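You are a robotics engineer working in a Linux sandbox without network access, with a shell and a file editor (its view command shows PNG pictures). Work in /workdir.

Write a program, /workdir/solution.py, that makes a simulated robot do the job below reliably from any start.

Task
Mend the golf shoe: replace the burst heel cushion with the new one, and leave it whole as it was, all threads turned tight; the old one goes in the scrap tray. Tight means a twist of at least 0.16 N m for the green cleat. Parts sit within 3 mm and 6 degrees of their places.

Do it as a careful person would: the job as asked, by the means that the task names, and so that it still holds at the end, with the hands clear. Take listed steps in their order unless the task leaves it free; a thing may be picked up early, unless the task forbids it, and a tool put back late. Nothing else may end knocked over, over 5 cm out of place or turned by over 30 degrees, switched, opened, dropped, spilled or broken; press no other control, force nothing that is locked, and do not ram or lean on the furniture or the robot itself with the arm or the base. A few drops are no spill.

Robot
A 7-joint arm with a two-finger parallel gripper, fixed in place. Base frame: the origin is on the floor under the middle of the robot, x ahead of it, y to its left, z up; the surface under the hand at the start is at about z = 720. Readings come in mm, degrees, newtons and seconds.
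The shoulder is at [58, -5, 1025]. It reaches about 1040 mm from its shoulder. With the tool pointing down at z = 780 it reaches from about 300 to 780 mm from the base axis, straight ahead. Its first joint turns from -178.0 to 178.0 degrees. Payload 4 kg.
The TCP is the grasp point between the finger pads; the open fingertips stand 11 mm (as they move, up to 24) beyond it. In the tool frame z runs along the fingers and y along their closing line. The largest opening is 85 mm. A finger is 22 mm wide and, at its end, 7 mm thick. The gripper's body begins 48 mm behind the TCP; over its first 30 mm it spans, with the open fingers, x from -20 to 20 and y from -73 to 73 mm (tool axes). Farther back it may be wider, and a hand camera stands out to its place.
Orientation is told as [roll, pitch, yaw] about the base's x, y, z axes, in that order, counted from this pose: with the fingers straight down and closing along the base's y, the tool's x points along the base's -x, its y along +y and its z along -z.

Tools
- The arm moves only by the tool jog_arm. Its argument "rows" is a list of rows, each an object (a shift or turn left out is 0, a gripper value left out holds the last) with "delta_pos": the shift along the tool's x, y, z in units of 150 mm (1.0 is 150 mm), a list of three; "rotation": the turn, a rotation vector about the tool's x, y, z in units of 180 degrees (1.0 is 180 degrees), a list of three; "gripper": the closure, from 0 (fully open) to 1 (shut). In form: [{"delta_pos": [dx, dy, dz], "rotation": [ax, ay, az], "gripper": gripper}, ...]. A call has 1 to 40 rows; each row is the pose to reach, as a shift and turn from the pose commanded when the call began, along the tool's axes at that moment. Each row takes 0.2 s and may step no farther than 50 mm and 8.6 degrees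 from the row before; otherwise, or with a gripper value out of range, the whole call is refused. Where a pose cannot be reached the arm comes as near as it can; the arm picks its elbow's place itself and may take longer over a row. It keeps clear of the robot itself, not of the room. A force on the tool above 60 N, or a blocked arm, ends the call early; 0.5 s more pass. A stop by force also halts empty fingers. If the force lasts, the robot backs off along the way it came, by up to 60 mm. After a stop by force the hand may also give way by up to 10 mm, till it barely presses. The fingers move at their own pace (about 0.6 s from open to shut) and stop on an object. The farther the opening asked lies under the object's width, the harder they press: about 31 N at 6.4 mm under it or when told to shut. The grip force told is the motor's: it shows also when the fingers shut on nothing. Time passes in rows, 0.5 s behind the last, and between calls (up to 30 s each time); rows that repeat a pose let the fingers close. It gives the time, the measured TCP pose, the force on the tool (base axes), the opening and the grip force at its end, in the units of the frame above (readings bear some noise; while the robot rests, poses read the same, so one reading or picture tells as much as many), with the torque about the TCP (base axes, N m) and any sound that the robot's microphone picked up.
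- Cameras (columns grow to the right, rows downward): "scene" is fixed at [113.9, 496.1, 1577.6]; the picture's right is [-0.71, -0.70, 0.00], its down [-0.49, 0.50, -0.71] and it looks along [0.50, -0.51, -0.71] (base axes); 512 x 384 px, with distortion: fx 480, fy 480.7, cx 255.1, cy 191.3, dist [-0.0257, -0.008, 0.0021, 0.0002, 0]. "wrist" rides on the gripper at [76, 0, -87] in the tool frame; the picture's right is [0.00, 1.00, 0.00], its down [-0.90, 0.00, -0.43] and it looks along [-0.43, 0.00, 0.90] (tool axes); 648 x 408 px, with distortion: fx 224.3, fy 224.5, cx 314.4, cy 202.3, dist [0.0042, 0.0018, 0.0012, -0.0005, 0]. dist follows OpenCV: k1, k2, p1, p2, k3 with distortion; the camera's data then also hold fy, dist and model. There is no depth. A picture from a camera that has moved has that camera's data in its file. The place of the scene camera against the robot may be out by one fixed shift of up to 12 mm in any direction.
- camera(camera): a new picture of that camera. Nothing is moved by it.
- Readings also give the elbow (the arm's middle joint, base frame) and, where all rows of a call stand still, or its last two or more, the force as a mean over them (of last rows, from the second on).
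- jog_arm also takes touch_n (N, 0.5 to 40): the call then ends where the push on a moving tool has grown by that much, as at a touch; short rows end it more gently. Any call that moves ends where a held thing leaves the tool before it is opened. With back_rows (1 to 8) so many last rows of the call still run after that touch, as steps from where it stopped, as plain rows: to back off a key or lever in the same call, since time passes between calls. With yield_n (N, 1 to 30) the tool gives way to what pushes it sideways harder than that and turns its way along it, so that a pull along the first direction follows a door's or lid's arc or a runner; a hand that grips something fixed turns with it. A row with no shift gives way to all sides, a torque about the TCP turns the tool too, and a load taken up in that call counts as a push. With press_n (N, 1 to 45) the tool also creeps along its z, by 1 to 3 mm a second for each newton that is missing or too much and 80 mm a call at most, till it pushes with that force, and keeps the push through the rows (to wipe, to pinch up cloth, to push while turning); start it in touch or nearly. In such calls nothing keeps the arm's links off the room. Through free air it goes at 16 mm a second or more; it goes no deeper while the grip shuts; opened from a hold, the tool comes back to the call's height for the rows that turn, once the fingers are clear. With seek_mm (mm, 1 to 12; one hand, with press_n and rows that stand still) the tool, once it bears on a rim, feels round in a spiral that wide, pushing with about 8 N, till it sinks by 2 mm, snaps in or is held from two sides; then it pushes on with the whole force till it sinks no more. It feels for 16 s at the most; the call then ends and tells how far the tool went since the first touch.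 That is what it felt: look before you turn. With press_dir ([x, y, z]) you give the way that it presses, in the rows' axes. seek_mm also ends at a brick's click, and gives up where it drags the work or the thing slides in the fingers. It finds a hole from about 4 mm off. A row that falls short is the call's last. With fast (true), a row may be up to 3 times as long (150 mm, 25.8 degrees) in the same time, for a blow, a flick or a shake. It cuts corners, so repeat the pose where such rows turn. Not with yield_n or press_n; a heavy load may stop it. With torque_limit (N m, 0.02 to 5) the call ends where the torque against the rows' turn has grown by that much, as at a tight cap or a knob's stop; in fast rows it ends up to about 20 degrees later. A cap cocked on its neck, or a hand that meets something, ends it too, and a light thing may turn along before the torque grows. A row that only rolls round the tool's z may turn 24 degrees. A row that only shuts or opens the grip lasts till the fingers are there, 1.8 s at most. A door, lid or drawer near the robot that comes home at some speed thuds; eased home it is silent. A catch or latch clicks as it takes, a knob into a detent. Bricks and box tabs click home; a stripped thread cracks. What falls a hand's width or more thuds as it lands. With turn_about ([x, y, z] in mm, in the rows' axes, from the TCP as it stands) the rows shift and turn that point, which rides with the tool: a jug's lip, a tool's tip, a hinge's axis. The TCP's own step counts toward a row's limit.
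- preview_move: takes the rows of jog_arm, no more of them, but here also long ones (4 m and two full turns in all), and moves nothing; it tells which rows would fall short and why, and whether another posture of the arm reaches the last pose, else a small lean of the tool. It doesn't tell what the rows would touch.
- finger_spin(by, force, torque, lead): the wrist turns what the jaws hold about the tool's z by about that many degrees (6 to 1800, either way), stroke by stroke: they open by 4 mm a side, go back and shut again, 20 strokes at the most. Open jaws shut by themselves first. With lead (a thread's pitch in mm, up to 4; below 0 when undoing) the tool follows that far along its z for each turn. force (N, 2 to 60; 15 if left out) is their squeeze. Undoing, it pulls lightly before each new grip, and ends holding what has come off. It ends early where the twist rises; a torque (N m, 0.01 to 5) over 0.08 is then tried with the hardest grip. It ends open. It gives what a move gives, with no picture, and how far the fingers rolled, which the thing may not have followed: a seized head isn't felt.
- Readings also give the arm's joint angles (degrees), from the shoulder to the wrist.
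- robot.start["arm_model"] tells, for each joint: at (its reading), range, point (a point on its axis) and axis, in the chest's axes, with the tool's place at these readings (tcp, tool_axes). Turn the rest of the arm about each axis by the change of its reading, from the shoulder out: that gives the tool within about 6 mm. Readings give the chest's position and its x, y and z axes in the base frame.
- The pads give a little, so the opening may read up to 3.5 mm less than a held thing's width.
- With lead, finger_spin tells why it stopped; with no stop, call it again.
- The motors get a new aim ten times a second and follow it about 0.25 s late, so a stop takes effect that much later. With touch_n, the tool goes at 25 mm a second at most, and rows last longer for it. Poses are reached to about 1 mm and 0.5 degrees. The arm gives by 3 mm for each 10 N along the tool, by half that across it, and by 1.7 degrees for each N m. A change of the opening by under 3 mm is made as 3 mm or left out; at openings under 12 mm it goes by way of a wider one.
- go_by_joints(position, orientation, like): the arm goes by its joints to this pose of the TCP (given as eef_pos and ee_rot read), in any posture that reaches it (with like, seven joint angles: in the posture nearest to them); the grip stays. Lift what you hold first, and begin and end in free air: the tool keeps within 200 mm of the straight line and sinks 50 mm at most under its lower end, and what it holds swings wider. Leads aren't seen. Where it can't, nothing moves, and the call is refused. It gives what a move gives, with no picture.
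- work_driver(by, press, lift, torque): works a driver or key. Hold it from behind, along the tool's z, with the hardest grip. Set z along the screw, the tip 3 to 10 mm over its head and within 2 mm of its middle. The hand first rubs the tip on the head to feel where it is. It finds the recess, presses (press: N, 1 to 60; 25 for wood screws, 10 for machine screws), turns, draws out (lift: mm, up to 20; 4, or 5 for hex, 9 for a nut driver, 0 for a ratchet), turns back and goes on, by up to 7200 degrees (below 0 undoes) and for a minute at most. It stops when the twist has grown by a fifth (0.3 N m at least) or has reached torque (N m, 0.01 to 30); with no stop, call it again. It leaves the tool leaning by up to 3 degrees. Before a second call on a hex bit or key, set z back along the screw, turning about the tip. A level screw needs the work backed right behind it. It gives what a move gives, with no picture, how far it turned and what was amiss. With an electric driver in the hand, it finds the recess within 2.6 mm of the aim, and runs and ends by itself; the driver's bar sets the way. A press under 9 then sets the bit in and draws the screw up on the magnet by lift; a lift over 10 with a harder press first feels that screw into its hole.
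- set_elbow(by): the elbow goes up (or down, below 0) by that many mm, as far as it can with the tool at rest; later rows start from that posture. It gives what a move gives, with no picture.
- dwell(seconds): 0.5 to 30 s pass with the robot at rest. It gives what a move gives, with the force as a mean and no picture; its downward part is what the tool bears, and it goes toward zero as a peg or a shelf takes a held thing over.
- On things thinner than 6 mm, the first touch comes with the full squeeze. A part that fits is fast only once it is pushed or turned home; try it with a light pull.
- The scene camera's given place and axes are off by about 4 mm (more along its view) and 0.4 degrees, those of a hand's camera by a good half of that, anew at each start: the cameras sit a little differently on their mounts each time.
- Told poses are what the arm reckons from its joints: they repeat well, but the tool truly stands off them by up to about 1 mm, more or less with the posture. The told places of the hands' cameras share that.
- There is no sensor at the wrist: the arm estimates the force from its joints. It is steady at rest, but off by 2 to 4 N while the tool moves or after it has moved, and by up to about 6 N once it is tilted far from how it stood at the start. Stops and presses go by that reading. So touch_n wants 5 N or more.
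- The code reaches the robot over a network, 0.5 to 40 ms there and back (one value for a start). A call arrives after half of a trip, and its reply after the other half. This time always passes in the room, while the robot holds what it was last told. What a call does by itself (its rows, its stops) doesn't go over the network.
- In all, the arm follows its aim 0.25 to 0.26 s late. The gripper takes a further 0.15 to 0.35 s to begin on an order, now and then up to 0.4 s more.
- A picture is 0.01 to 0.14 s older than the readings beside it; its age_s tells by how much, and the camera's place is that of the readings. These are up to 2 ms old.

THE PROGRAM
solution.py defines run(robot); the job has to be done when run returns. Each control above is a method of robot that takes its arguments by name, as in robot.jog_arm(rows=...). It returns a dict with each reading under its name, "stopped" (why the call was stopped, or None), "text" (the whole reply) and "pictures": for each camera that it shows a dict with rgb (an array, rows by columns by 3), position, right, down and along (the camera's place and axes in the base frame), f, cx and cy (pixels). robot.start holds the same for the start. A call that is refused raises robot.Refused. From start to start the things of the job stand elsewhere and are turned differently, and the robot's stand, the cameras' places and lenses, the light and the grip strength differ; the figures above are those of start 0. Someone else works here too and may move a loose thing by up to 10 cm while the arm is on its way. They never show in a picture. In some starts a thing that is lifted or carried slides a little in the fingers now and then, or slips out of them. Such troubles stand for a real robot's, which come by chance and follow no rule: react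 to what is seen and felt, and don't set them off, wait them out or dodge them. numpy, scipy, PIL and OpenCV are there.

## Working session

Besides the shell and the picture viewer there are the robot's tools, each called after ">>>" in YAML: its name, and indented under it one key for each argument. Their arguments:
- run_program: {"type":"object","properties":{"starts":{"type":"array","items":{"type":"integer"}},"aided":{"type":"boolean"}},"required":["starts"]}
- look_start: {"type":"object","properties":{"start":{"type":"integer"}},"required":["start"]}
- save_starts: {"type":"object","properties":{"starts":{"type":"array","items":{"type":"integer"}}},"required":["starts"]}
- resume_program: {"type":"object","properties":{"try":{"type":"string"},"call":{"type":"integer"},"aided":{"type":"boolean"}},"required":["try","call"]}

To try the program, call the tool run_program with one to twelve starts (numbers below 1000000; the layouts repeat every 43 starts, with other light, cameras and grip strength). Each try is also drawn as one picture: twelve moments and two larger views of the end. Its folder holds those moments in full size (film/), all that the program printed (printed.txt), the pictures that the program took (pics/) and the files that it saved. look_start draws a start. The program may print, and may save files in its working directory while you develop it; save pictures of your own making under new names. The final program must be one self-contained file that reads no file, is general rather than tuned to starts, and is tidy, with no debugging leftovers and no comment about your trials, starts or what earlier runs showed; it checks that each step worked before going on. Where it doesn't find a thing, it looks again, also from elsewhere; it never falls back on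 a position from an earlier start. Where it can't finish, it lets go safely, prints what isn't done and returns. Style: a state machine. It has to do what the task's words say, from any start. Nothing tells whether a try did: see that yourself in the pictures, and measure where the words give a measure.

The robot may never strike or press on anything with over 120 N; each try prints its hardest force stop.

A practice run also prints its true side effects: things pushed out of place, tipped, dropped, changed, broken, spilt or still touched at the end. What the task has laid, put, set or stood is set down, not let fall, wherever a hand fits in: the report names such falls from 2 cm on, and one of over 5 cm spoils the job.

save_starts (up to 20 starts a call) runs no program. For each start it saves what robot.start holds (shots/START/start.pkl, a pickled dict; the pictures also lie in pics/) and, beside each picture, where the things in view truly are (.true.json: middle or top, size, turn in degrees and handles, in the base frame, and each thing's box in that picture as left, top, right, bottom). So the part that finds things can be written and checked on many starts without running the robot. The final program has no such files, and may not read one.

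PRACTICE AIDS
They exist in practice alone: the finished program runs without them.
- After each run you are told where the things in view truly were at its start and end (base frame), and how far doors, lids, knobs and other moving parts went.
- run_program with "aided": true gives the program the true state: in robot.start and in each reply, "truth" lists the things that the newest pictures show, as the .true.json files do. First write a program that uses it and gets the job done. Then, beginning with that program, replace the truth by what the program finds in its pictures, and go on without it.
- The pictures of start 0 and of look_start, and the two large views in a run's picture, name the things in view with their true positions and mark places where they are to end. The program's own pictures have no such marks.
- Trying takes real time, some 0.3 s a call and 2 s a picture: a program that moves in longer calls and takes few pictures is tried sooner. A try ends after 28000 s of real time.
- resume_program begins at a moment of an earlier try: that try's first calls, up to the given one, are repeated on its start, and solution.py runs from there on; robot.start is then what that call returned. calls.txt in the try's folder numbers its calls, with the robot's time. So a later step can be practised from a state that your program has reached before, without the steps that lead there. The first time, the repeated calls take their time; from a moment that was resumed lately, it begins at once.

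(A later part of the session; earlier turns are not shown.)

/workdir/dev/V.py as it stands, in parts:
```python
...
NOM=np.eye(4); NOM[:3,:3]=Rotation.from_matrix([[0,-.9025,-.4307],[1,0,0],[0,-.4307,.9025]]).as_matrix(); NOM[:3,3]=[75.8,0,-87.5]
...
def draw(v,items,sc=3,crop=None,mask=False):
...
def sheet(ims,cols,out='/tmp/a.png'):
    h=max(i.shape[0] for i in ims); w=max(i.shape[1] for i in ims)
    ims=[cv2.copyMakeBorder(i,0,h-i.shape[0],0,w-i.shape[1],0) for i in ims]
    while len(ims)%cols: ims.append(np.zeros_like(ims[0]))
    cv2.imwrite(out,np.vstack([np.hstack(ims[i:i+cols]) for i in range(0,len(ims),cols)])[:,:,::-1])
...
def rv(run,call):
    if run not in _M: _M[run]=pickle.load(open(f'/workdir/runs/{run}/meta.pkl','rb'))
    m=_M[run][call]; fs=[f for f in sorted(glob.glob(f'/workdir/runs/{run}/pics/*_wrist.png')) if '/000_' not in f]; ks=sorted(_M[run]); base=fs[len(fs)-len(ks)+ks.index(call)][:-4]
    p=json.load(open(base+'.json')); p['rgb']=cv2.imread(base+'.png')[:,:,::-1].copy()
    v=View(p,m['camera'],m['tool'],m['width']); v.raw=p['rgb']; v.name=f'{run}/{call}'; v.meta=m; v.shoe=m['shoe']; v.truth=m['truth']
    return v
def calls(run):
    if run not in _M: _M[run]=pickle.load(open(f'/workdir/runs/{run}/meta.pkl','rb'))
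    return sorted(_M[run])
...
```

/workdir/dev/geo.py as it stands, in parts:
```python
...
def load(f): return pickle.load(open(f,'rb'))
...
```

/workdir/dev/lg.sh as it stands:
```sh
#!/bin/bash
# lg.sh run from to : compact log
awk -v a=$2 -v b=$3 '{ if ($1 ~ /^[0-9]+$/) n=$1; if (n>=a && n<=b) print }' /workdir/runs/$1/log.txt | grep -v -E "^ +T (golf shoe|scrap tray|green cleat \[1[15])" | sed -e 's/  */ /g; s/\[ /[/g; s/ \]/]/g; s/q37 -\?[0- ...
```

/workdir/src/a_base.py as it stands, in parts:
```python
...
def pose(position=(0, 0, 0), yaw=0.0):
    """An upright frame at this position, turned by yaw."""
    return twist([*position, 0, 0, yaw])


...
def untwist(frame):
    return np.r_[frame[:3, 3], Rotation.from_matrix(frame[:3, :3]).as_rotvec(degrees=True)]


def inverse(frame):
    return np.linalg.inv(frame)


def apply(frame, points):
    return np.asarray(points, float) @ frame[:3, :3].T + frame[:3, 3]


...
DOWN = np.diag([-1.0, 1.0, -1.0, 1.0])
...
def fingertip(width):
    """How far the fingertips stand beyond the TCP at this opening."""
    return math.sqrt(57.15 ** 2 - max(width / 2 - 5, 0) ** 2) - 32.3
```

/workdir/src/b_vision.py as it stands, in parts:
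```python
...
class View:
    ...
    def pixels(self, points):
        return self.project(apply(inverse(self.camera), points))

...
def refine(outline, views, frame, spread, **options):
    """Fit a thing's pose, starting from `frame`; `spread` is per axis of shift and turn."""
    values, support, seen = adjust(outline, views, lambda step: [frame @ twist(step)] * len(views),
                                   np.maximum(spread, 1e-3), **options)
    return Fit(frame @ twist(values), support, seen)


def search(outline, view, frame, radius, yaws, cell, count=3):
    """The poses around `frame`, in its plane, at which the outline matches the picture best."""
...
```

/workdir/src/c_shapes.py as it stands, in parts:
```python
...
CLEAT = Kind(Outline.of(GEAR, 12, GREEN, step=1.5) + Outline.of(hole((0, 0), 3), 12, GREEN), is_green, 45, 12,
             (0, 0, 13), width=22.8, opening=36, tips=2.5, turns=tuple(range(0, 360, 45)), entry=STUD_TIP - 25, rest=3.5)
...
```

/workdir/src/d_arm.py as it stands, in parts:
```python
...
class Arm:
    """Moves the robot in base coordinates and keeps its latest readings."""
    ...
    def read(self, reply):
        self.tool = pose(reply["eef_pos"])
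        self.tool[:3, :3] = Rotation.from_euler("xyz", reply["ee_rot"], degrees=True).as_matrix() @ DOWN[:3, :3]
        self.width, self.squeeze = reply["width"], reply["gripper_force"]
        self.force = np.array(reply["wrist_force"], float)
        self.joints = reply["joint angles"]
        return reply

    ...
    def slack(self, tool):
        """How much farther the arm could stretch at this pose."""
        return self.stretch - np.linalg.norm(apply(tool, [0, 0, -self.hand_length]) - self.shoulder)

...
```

View /workdir/runs/016_start17/film.png

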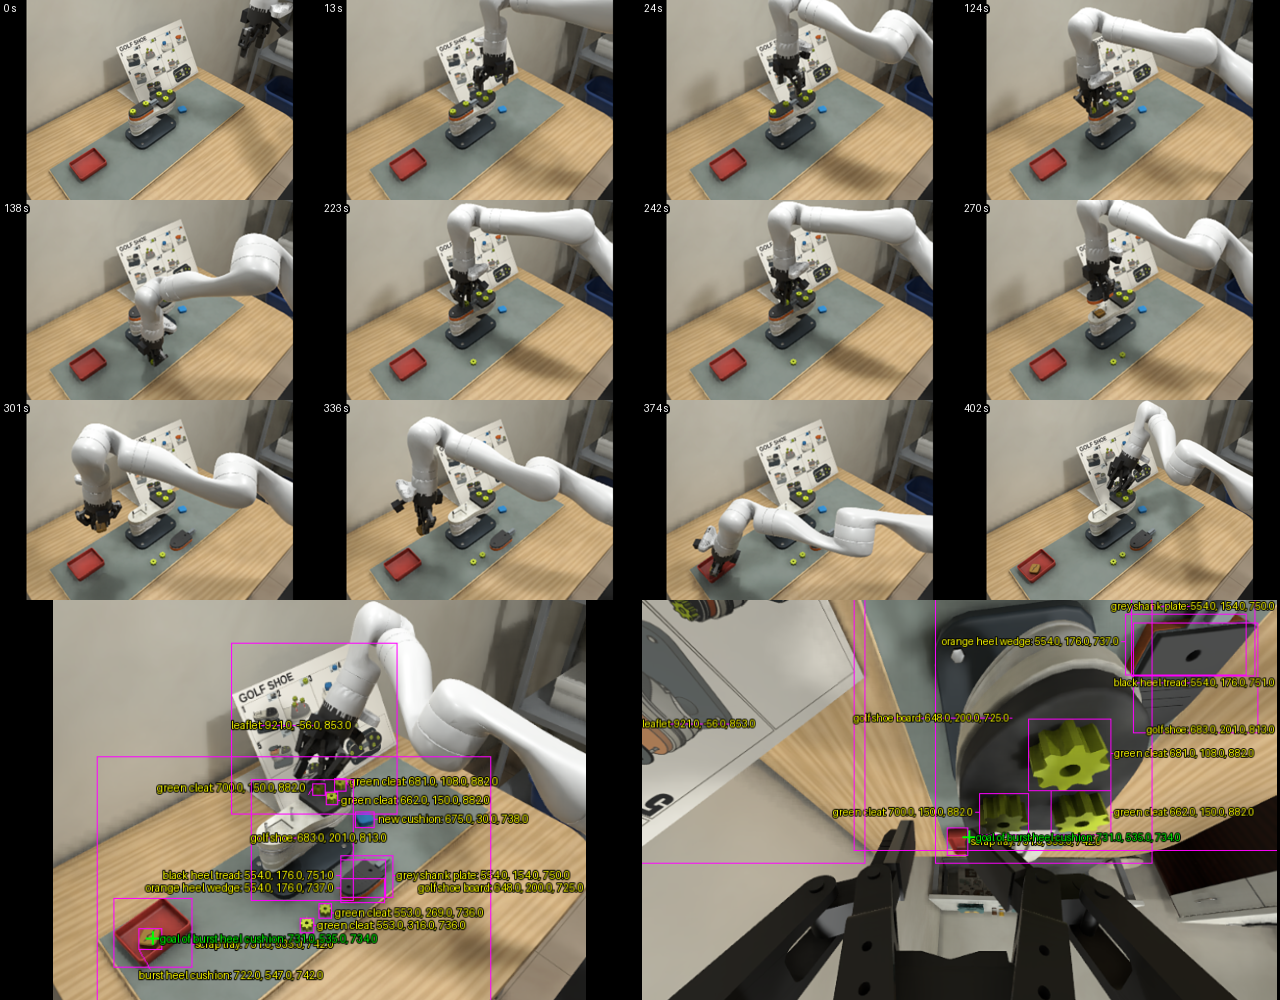

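```bash
cd /workdir && f(){ grep -n "^== $2" runs/$1/log.txt | sed -n "$3p" | sed 's/.*call \([0-9]*\).*/\1/'; }; a=$(f 016_start14 "insert the front" 1); dev/lg.sh 016_start14 $((a+6)) $((a+13)) 300 | grep -v "^ T"; echo ---; a=$(f 016_start3 "insert the rear" 1); dev/lg.sh 016_start3 $((a+6)) $((a+13)) 300| grep -v "^ T"; echo ---;  a=$(f 016_start0 "grasp the front" 1); dev/lg.sh 016_start0 $a $((a+42)) 220| grep -v -E "^ T [^g]|^ T grey|jog [0-9]+ \[.*[0-9] $"; echo ---; for s in 24 3 36; do a=$(f 016_start$s "grasp the new" 1); dev/lg.sh 016_start$s $((a-1)) $((a+9)) 200| grep -v -E "^ T"; done
```

```text
176 404s jog 1 [632.3 84.3 933.4] [-0.1 0.5 90.] F [0.2 -0.1 1.6] w 22.9 41.8 -72 
177 picture
 feel_hold True [1.74 0.03 -27.23 0.03 -0.73 -0.]
178 405s jog 1 [632.7 84.2 925.4] [-0.3 0.8 89.6] F [0.3 0. 0.4] w 22.9 41.7 -73 
179 407s jog 7 {'touch_n': 8} [632.9 84.2 918.3] [-0.4 0.9 89.6] F [-0.3 0.1 3.1] w 22.9 41.3 -72 row 7: TOUCH
180 412s jog 2 {'press_n': 10, 'seek_mm': 3} [632.8 85.9 912.7] [0. 0.9 89.7] F [-0.2 0.8 2.8] w 22.9 41.9 -72 row 2: it sank and bears again, or is held from two sides; the commanded pose is now the measured one the tool went since the first touch: [-0.1, 1.7, -5.4]
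181 412s jog 2 {'touch_n': 8} [632.7 85.8 912.7] [-0.1 0.8 89.8] F [-1.2 2.5 5.4] w 22.9 41.9 -72 
182 414s jog 4 [633.4 83.3 930.5] [-0.1 0.8 89.8] F [-0.1 0.4 0.2] w 22.9 42.2 -73 
== insert the front heel cleat (call 182, real 1035)
183 415s jog 1 [632.7 83.3 964.9] [-0.1 0.8 89.8] F [0.5 -0.5 0.7] w 22.9 41.8 -74 
---
216 531s jog 2 [633.5 -54.7 932.4] [0. 0.2 89.7] F [0.2 -0.8 0.3] w 23.2 29.7 -75 
217 picture
 feel_hold True [0.37 0.36 -26.97 0.04 -0.08 0.]
218 531s jog 1 [634.1 -54.1 926.3] [-0.1 0. 89.8] F [-0.7 -0.8 1.] w 23.2 29.5 -75 
219 533s jog 7 {'touch_n': 8} [633.8 -54. 919.4] [0. 0. 89.8] F [-0.7 0.1 0.9] w 23.2 29.7 -75 row 7: TOUCH
220 551s jog 2 {'press_n': 10, 'seek_mm': 3} [633.2 -53.6 913.] [0. 0.4 88.5] F [1.7 0.8 7.6] w 22.8 29.4 -76 the tool went since the first touch: [-0.1, 0.1, -1.6]
221 552s jog 2 {'touch_n': 8} [633.2 -53.7 913.] [-0.1 0.1 88.6] F [-0.9 1.7 10.5] w 22.8 29.7 -76 
222 553s jog 4 [630.8 -54.7 924.] [0.4 0.4 89.3] F [0.6 -0.2 -1.3] w 22.8 29.5 -76 
== insert the rear heel cleat (call 222, real 1369)
223 554s jog 2 [630.8 -55.2 960.] [0.5 0.2 89.3] F [0.1 -0.3 -1.5] w 22.8 30.1 -76 
---
 feel_top 0.00
== end_task the heel's three layers (call 164, real 976)
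== begin_task the front heel cleat (call 164, real 976)
== grasp the front heel cleat (call 164, real 976)
168 picture
 spot r25 n1 [6. -124.03 -131. -0. -0. 5.48] sup 0.99 seen 1.00
170 401s jog 4 {'touch_n': 6.0} [508.6 109.9 756.1] [0. 0. 95.6] F [-0.4 -1.7 -0.4] w 36.0 0.0 -120 
171 picture
 spot r4 n1 None
== locate the front heel cleat (call 172, real 986)
 T green cleat [-49.4 -129.8 -124.5] 90.0 0
 T green cleat [40.5 -94.7 -124.5] 93.0 0
175 picture
 spot r260 n1 [39.79 -95.06 -131. -0. 0. 97.93] sup 0.95 seen 1.00
== grasp the front heel cleat (call 175, real 989)
178 picture
 spot r25 n1 [40.3 -94.49 -131. -0. 0. 98.1] sup 1.00 seen 1.00
180 413s jog 4 {'touch_n': 6.0} [529.3 73.9 757.9] [0. 29.7 -171.8] F [-0.7 -1.9 0.3] w 36.0 0.1 -54 
181 picture
 spot r4 n1 [40.44 -94.63 -131.94 -0.84 0.08 98.08] sup 1.00 seen 1.00
== park the front heel cleat (call 183, real 1001)
184 417s jog 5 [529.4 73.2 885.8] [0. 30.3 -171.9] F [-0.6 -1.4 -1.2] w 0.0 24.9 -73 row 3: the held thing left the tool; the commanded pose is now the measured one heard: thud
== recover the front heel cleat (call 184, real 1003)
 T green cleat [-49.4 -129.8 -124.5] 90.0 0
 T green cleat [39.5 -92.7 -124.5] 61.0 0
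== locate the front heel cleat (call 186, real 1005)
 T green cleat [-49.4 -129.8 -124.5] 90.0 0
 T green cleat [39.5 -92.7 -124.5] 61.0 0
188 picture
 spot r260 n1 [39.35 -93.37 -131. -0. 0. 111.19] sup 0.95 seen 1.00
== grasp the front heel cleat (call 188, real 1009)
191 picture
 spot r25 n1 [39.32 -92.77 -131. -0. 0. 111.21] sup 1.00 seen 1.00
193 432s jog 4 {'touch_n': 6.0} [529. 72.1 757.1] [-0.1 40.3 -158.9] F [-1.4 -1.7 1.2] w 36.0 0.1 0 
194 picture
 spot r4 n1 [39.45 -92.74 -131.97 -0.82 -0.24 111.21] sup 0.99 seen 1.00
== park the front heel cleat (call 196, real 1023)
198 picture
 feel_hold True [8.79 0.05 -28.88 0.04 -40.33 0.1]
202 447s jog 7 {'touch_n': 6.0} [502.7 327.9 756.8] [0. 40.3 89.9] F [2. -1.9 1.3] w 23.2 30.6 -134 row 6: TOUCH
== grasp the front heel cleat (call 204, real 1049)
---
96 299s jog 11 [602.9 -362.3 975.8] [0.2 -0.3 89.9] F [-0.8 2.2 -1.7] w 46.0 0.1 -50 
97 picture
 spot r260 n1 [259.87 -10.26 -131. 0. -0. -55.82] sup 1.00 seen 1.00
== grasp the new cushion (call 97, real 805)
98 303s jog 8 [636.2 -379.7 969.8] [-0.4 -5.2 60.] F [-1.8 3.2 0.4] w 46.0 0.1 -86 out of reach, approached as far as the arm can: row 5 (row 5: joint 4 at its end (1 is at the shoulder); short by 9.0
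99 305s jog 6 [644.4 -389.6 808.5] [-0.7 -6.7 51.6] F [-1.9 3.9 0.8] w 46.0 0.1 -82 
100 picture
 spot r25 n1 [259.7 -10.53 -131. 0. -0. -55.35] sup 0.98 seen 0.87
101 306s jog 2 [651.8 -391.8 781.6] [-0.4 -7.8 46.1] F [-0.8 3.4 0.3] w 46.0 0.1 -87 
102 308s jog 5 {'touch_n': 6.0} [657.7 -393.2 768.2] [-0.5 -8.3 42.7] F [-0.6 0.9 1.5] w 46.4 0.5 -90 row 5: TOUCH
103 309s jog 1 [656.1 -392. 795.3] [-0.2 -8.3 42.7] F [-1. 1.7 -4.2] w 46.0 0.0 -91 
== locate the new cushion (call 103, real 817)
104 311s jog 5 [655. -393. 944.5] [-0.7 -8.7 42.7] F [-1. 3.2 -1.5] w 46.0 0.1 -102 out of reach, approached as far as the arm can: row 5 (row 5: joint 4 at its end (1 is at the shoulder); short by 22
105 313s jog 7 [603.2 -357.7 962.2] [-0.2 0.1 90.3] F [-1.7 1.9 -2.1] w 46.0 0.0 -48 
106 picture
 spot r260 n1 [259.91 -10.22 -131. 0. -0. -55.55] sup 1.00 seen 1.00
== grasp the new cushion (call 106, real 824)
96 306s jog 12 [613.4 -352.1 975.] [0. -0.2 89.9] F [0.7 0.7 -0.7] w 46.4 0.0 -52 
97 picture
 spot r260 n1 [234.16 38.19 -131. -0. -0. 126.34] sup 0.98 seen 1.00
== grasp the new cushion (call 97, real 816)
98 310s jog 11 [664. -324.5 965.5] [-0.2 -29.8 36.2] F [0.7 0.2 -1.9] w 46.4 0.0 -92 
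99 312s jog 6 [664.4 -324.6 803.1] [-0.1 -29.9 36.2] F [1.3 2.3 -2.5] w 46.4 0.1 -79 
100 picture
 spot r25 n1 [233.88 32.71 -131. -0. -0. 124.88] sup 0.68 seen 1.00
101 313s jog 2 [608.8 -320.9 806.6] [-0.1 -30. 36.2] F [1.2 1. -1.7] w 46.4 0.1 -72 
102 picture
103 314s jog 2 [664.1 -325.2 802.] [0.2 -29.7 36.2] F [0.2 1.4 -1.6] w 46.4 0.0 -79 
 spot r25 n2 None
== locate the new cushion (call 103, real 828)
104 316s jog 5 [663.4 -325.1 964.5] [0. -29.7 36.2] F [1.3 1.8 -2.8] w 46.4 0.1 -92 
105 318s jog 11 [639. -311.1 975.1] [-0.3 -0.2 90.] F [-0.2 0.5 -1.1] w 46.4 0.0 -56 
106 picture
 spot r260 n1 [233.78 -37.77 -131. -0. -0. 123.5] sup 0.73 seen 1.00
== grasp the new cushion (call 106, real 834)
112 340s jog 10 [743.9 76. 991.7] [-2.5 3.6 114.9] F [1. 0.1 -1.6] w 46.4 0.1 -62 
113 picture
 spot r260 n1 [235.4 31.35 -131. 0. -0. -62.03] sup 0.67 seen 1.00
== grasp the new cushion (call 113, real 898)
114 343s jog 7 [741.6 100.7 987.2] [-2.4 -3.1 119.6] F [0.2 -0.5 -1.2] w 46.4 0.0 -68 out of reach, approached as far as the arm can: row 2 (row 2: joint 4 at its end (1 is at the shoulder); short by 
115 345s jog 6 [746.5 48.9 824.3] [-2. -12.4 119.2] F [1. -0.4 -0.4] w 46.4 0.1 -49 
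116 picture
 spot r25 n1 None
117 346s jog 2 [733.7 -3.3 839.6] [-2. -12.4 119.2] F [0.7 -0.8 -1.4] w 46.4 0.1 -42 
118 picture
119 347s jog 2 [729.4 51.7 817.1] [-1.5 -16.3 119.] F [1.3 -1.2 -0.9] w 46.4 0.1 -46 
 spot r25 n2 [234.74 30.8 -131.64 0.41 2.48 27.54] sup 1.00 seen 0.60
120 348s jog 3 [692.5 61.3 779.3] [-0.8 -24.8 117.9] F [1.1 -1.4 -0.9] w 46.4 0.1 -40 
121 350s jog 5 {'touch_n': 6.0} [686.8 63.5 766.] [0. -26.3 117.6] F [1. -1.2 1.6] w 46.4 0.1 -40 row 5: TOUCH
122 351s jog 1 [687.3 63.8 794.2] [-0.1 -26.2 117.6] F [1. 0. -1.9] w 46.4 0.0 -41 
== locate the new cushion (call 122, real 911)
```

```bash
cd /workdir && cat > dev/u5.py <<'E'
exec(open('/workdir/dev/V.py').read())
import re
class R: start=pickle.load(open('/workdir/shots/0/start.pkl','rb'))
a=Arm(R); print(a.shoulder,a.stretch,a.hand_length); print(R.start['arm_model']['range'])
out=[];ok=[]
for f in glob.glob('/workdir/runs/016*/log.txt'):
    for l in open(f):
        m=re.search(r'jog \d+ (?:\{.*?\} )?\s*\[(.*?)\] \[(.*?)\]',l)
        if m:
            T=pose([float(x) for x in m[1].split()]); T[:3,:3]=Rotation.from_euler('xyz',[float(x) for x in m[2].split()],degrees=True).as_matrix()@DOWN[:3,:3]
            (out if 'out of reach' in l else ok).append(a.slack(T))
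print(np.sort(out).round(0)); print(np.sort(ok)[:40].round(0))
ims=[]
for run,c in [('016_start14',175),('016_start14',177),('016_start3',217),('016_start5',calls('016_start5')[-12])]:
    v=rv(run,c); ih=v.meta['in_hand']
    if ih is None: continue
    known=v.tool@ih
    st=search(CLEAT.outline, v, known, 6, np.arange(0, 45, 4), 0.6, 1); f=refine(CLEAT.outline,[v],st[0],[3,.1,.7,.1,1,10],reaches=(6, 4, 3, 2, 2, 1.5))
    print(untwist(DOWN@inverse(v.tool)@f.pose),f.support)
    ims.append(draw(v,[(CLEAT.outline,f.pose)],5,(274,160,354,250)))
sheet(ims,4)
E
python3 dev/u5.py; grep -c "" runs/016_start14/log.txt; grep -E "feel_hold|seek" runs/016_start14/log.txt | tail -24 | cut -c1-70,250-330
```

```text
[  59.9    0.  1024.9] 735.2297244272863 309.50012924068386
[[-175.0, 175.0], [-126.0, 126.0], [-175.0, 175.0], [2.0, 145.0], [-175.0, 175.0], [-117.0, 117.0], [-175.0, 175.0]]
[-0. -0. -0. -0. -0. -0. -0. -0. -0. -0. -0. -0. -0. -0. -0. -0. -0. -0. -0. -0. -0.  0.  0.  0.  0.  0.  0.  0.  0.  0.  0.  0.  0.  0.  0.  0.  0.  0.  0.  0.  0.  0.  0.  0.  0.]
[-0. -0. -0. -0. -0. -0.  0.  0.  0.  0.  0.  0.  1.  1.  1.  1.  1.  2.  3.  4.  6.  6.  6.  6.  7.  7.  7.  8.  8.  9. 10. 11. 11. 11. 12. 12. 13. 16. 16. 17.]
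[   1.76    0.02  -27.32    0.76   -0.   -175.61] 0.9487179487179487
[   1.74    0.03  -27.23    1.12    0.01 -175.77] 0.9615384615384616
[   0.37    0.36  -26.97    0.13    0.06 -178.92] 0.8076923076923077
417
      feel_hold True [  9.08   0.65 -23.13  -0.12  -0.22  -0.4 ]
      feel_hold True [  1.76   0.02 -27.32   0.02  -0.5   -0.  ]
      feel_hold True [  1.74   0.03 -27.23   0.03  -0.73  -0.  ]
180 412s jog 2 {'press_n': 10, 'seek_mm': 3} [632.8  85.9 912.7] [ 0. t since the first touch: [-0.1, 1.7, -5.4]
      feel_hold True [  1.71   0.04 -27.15   0.05  -0.92  -0.  ]
      feel_hold True [  1.68   0.04 -27.08   0.05  -1.03  -0.  ]
192 437s jog 2 {'press_n': 10, 'seek_mm': 3} [630.5  79.9 918.4] [-0.5
      feel_hold True [  1.66   0.04 -27.04   0.06  -1.1   -0.  ]
      feel_hold True [  1.68   0.04 -27.02   0.06  -1.14  -0.  ]
      feel_hold True [  1.66   0.04 -26.98   0.07  -1.24  -0.  ]
      feel_hold True [  1.67   0.05 -26.95   0.07  -1.37  -0.  ]
214 467s jog 2 {'press_n': 10, 'seek_mm': 3} [632.7  86.3 912.9] [-0.1t since the first touch: [0.5, 2.4, -5.5]
      feel_hold True [  1.62   0.05 -26.94   0.08  -1.43  -0.  ]
      feel_hold True [  1.66   0.05 -26.95   0.08  -1.42  -0.  ]
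226 483s jog 2 {'press_n': 10, 'seek_mm': 3} [632.7  86.4 912.8] [-0.2ince the first touch: [-0.6, 2.3, -5.5]
      feel_hold True [  1.55   0.04 -26.89   0.09  -1.52  -0.  ]
      feel_hold True [  1.55   0.04 -26.86   0.09  -1.57  -0.  ]
238 494s jog 2 {'press_n': 10, 'seek_mm': 3} [632.9  86.3 912.7] [ 0. ince the first touch: [-0.3, 1.3, -5.0]
      feel_hold True [  1.6    0.05 -26.84   0.1   -1.62  -0.  ]
      feel_hold True [  1.61   0.05 -26.85   0.09  -1.59  -0.  ]
250 510s jog 2 {'press_n': 10, 'seek_mm': 3} [632.8  86.5 912.5] [ 0. t since the first touch: [-0.6, 2.2, -5.5]
      feel_hold True [  1.42   0.04 -26.8    0.1   -1.75  -0.  ]
      feel_hold True [  1.43   0.04 -26.75   0.11  -1.84  -0.  ]
262 525s jog 2 {'press_n': 10, 'seek_mm': 3} [632.7  86.2 912.2] [-0.2ince the first touch: [-0.5, 0.9, -5.2]
```

View /tmp/a.png

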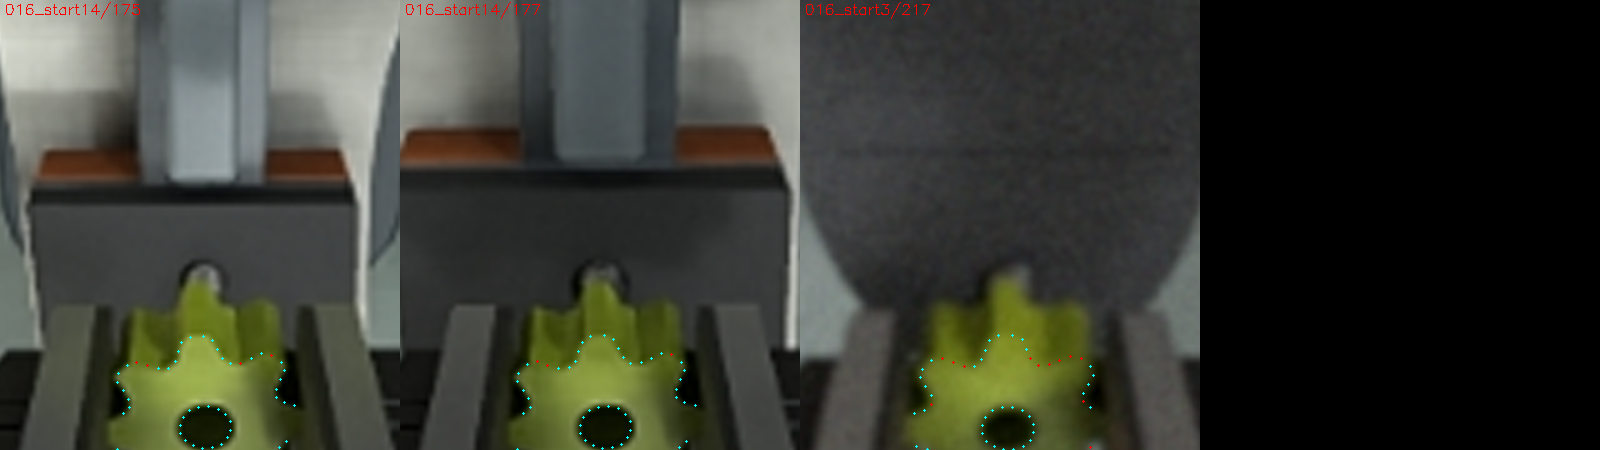

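```bash
cd /workdir && for s in 0 2 3 5 10 14 17 24 26 36; do echo "-- $s"; grep -E "bundle" runs/016_start$s/log.txt | tail -2 | sed 's/  */ /g'; grep -E "spot r4" runs/016_start$s/log.txt | head -2 | sed 's/  */ /g' | cut -c1-60 | tr '\n' ' '; grep -E "watch_shoe" runs/016_start$s/log.txt | head -1| sed 's/  */ /g'; done
```

```text
-- 0
 bundle [5, 5, 5, 5] [-0.34 0.47 0.32 0.01 0.09 0.18] shoe [633. 115.22 860.38] -90.04 miss 0.10
 bundle [5, 5, 5, 5] [-0.34 0.54 0.17 0.01 0.09 0.18] shoe [633. 115.22 860.55] -90.04 miss 0.10
 spot r4 n1 [-31.7 -0.22 24.27 -0.14 -0.13 5.58] sup 0.97 se  spot r4 n1 [30.65 -0.08 25.22 -0.09 -0.12 5.56] sup 0.97 se  watch_shoe True [632.97 115.36 860.55] -90.05
-- 2
 bundle [5, 5, 5, 5] [-2.14 -0.15 -0.47 0.04 0.07 0.05] shoe [682.93 164.48 864.12] -90.09 miss 0.06
 bundle [5, 5, 5, 5] [-2.11 -1.77 3.03 0.05 0.06 0.06] shoe [682.94 164.49 860.25] -90.10 miss 0.06
 spot r4 n1 [-32.88 0.08 23.25 0.57 -0.06 5.42] sup 0.98 see  spot r4 n1 [29.63 -0.07 23.92 0.11 -0.53 5.39] sup 1.00 see  watch_shoe True [682.76 164.24 860.25] -90.10
-- 3
 bundle [5, 5, 5, 5] [ 0.35 0.81 2.42 -0.07 -0.36 0.06] shoe [633.28 -85.01 857.88] -90.21 miss 0.18
 bundle [5, 5, 5, 5] [ 0.36 1.76 0.36 -0.08 -0.36 0.05] shoe [633.27 -85.02 860.15] -90.20 miss 0.18
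 spot r4 n1 [-31.21 -0.54 24.55 1.33 0.32 5.02] sup 0.92 see  spot r4 n1 [31.34 -0.33 25.94 -0.06 -0.13 5.77] sup 0.97 se  watch_shoe True [633.25 -84.85 860.15] -90.21
-- 5
 bundle [5, 5, 5, 5] [ 0.36 -1.04 -0.2 0.01 0.09 0.15] shoe [631.82 14.99 856.72] -90.03 miss 0.10
 bundle [5, 5, 5, 5] [ 0.36 0.1 -2.66 -0. 0.09 0.14] shoe [631.81 15. 859.45] -90.02 miss 0.10
 spot r4 n1 [-32.36 0.22 23.49 -0.22 -0.19 5.36] sup 0.99 se  spot r4 n1 [30.03 0.05 23.73 -0.2 -0.25 5.44] sup 0.98 seen  watch_shoe True [631.66 14.6 859.45] -90.02
-- 10
 bundle [5, 5, 5, 5] [-0.54 -0.53 -0.75 0.29 -0.12 0.1 ] shoe [632.42 -85.55 858.38] -90.21 miss 0.37
 bundle [5, 5, 5, 5] [-0.56 0.28 -2.61 0.27 -0.11 0.1 ] shoe [632.42 -85.56 860.45] -90.20 miss 0.37
 spot r4 n1 [-32.43 -1.05 23.49 0.53 0.04 5.27] sup 1.00 see  spot r4 n1 [29.62 0.05 24.51 0.32 -0.44 5.3 ] sup 0.99 seen  watch_shoe True [633.44 -84.62 860.45] -90.20
-- 14
 bundle [5, 5, 5, 5] [ 0.86 -1.57 -1.27 -0.02 0.31 0.24] shoe [632.74 116.08 857.44] -90.10 miss 0.09
 bundle [5, 5, 5, 5] [ 0.83 -0.44 -3.72 -0.03 0.32 0.23] shoe [632.74 116.09 860.15] -90.09 miss 0.09
 spot r4 n1 [-32.56 -0.16 22.89 0.16 0.31 5.49] sup 0.99 see  spot r4 n1 [30.01 -0.34 23.47 -0.28 -0.32 5.62] sup 1.00 se  watch_shoe True [632.74 116.23 860.15] -90.09
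-- 17
 bundle [5, 5, 5, 5] [-0.85 5.07 1.11 0.43 -0.02 0.19] shoe [683.3 264.77 863.76] -90.20 miss 0.17
 bundle [5, 5, 5, 5] [-0.85 3.58 4.28 0.43 -0.02 0.21] shoe [683.32 264.77 860.25] -90.21 miss 0.17
 spot r4 n1 [-31.47 0.3 25.39 -0.17 0.04 5.64] sup 0.94 seen  spot r4 n1 [32.88 0.36 26.07 -0.03 -0.71 5.64] sup 0.97 see  watch_shoe True [683.02 264.89 860.25] -90.21
-- 24
 bundle [5, 5, 5, 5] [ 2.08 -0.24 -0.3 -0.07 -0.13 0.17] shoe [ 683.15 -135.26 861.95] -90.12 miss 0.07
 bundle [5, 5, 5, 5] [ 2.09 -0.7 0.7 -0.07 -0.13 0.17] shoe [ 683.15 -135.26 860.85] -90.12 miss 0.07
 spot r4 n1 [-32.77 0.29 23.4 0.48 -0.22 5.34] sup 0.99 seen  spot r4 n1 [29.66 -0.07 23.51 -0.09 -0.16 5.59] sup 0.98 se  watch_shoe True [ 682.64 -135.34 860.85] -90.13
-- 26
 bundle [5, 5, 5, 5] [-4.22 0.74 -0.08 0.05 -0.35 0.1 ] shoe [ 599.9 -366.31 859.81] -135.06 miss 0.07
 bundle [5, 5, 5, 5] [-4.22 0.88 -0.38 0.05 -0.35 0.1 ] shoe [ 599.9 -366.31 860.15] -135.06 miss 0.07
 spot r4 n1 [-31.8 -0.45 24.01 0.23 -0.35 5.39] sup 0.99 see  spot r4 n1 [30.73 -0.41 24.79 0.06 -0.84 5.45] sup 1.00 see  watch_shoe True [ 600.43 -366.4 860.15] -135.06
-- 36
 bundle [4, 5, 5, 5] [ 2.58 0.07 0.12 -0.09 0.18 0.15] shoe [632.79 314.76 858.69] -90.09 miss 0.07
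 bundle [4, 5, 5, 5] [ 2.57 0.76 -1.38 -0.1 0.18 0.14] shoe [632.79 314.77 860.35] -90.08 miss 0.07
 spot r4 n1 [-32.04 -0.2 23.88 -0.22 -0.18 5.66] sup 0.95 se  spot r4 n1 [30.24 -0.22 24.36 -0.56 -0.3 5.7 ] sup 0.99 see  watch_shoe True [632.91 314.82 860.35] -90.09
```

```bash
cd /workdir && cat > dev/u6.py <<'E'
exec(open('/workdir/dev/V.py').read())
ims=[]
for s in (0,2,3,5,10,14,17,24,26,36):
    run=f'016_start{s}'; c=calls(run)[6]; v=rv(run,c); M=inverse(v.tool)@v.camera
    st=pickle.load(open(f'/workdir/shots/{s}/start.pkl','rb'))
    class R: start=st
    print(s,c,'cal',untwist(inverse(NOM)@M),'told',untwist(inverse(NOM)@Arm(R).mount),v.lens[0,0],v.lens[:2,2],v.width)
    h=v.width/2; t=fingertip(v.width)
    P=apply(v.tool,[(11,sg*y,z) for sg in(-1,1) for y in (h,h+7) for z in (t,t-37.5)])
    sc=4; im=cv2.resize(v.raw,None,fx=sc,fy=sc,interpolation=cv2.INTER_CUBIC)
    for q in v.pixels(P): cv2.circle(im,tuple(int(x) for x in (q+.5)*sc),2,(255,0,0),-1)
    ims.append(im[200*sc:320*sc,260*sc:370*sc])
sheet(ims,5)
E
python3 dev/u6.py
```

```text
0 20 cal [-0.44  1.9   1.04  0.03  0.09  0.16] told [-0.1   1.36  0.87  0.02 -0.   -0.02] 224.3 [314.4 202.3] 36.8
2 20 cal [-1.26 -0.27  3.27  0.06  0.09 -0.01] told [ 0.85  1.5   0.24  0.01  0.03 -0.07] 224.3 [314.4 202.3] 36.3
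3 20 cal [ 0.76  0.45 -0.37 -0.05 -0.36  0.04] told [ 0.4  -1.31 -0.74  0.03 -0.   -0.01] 224.3 [314.4 202.3] 35.6
5 20 cal [-1.39  0.14 -2.6   0.06  0.06  0.12] told [-1.75  0.03  0.05  0.06 -0.04 -0.01] 224.3 [314.4 202.3] 35.9
10 20 cal [ 0.27  1.85 -1.97  0.24 -0.14  0.07] told [ 0.82  1.58  0.64 -0.03 -0.03 -0.03] 224.3 [314.4 202.3] 35.6
14 20 cal [-0.57  0.99 -3.12 -0.02  0.25  0.21] told [-1.4   1.43  0.6   0.01 -0.07 -0.02] 224.3 [314.4 202.3] 36.1
17 20 cal [-0.33  1.77  3.19  0.34 -0.08  0.12] told [ 0.52 -1.81 -1.08 -0.09 -0.06 -0.09] 224.3 [314.4 202.3] 36.0
24 20 cal [ 0.16 -0.5   0.64  0.05 -0.12  0.17] told [-1.93  0.2  -0.05  0.11  0.01 -0.  ] 224.3 [314.4 202.3] 35.5
26 20 cal [-2.12  1.28 -0.08  0.02 -0.3   0.11] told [ 2.1   0.41  0.31 -0.03  0.04  0.  ] 224.3 [314.4 202.3] 35.5
36 20 cal [ 1.28  0.26 -1.73 -0.04  0.12  0.14] told [-1.3  -0.5  -0.35  0.06 -0.07 -0.  ] 224.3 [314.4 202.3] 36.5
```

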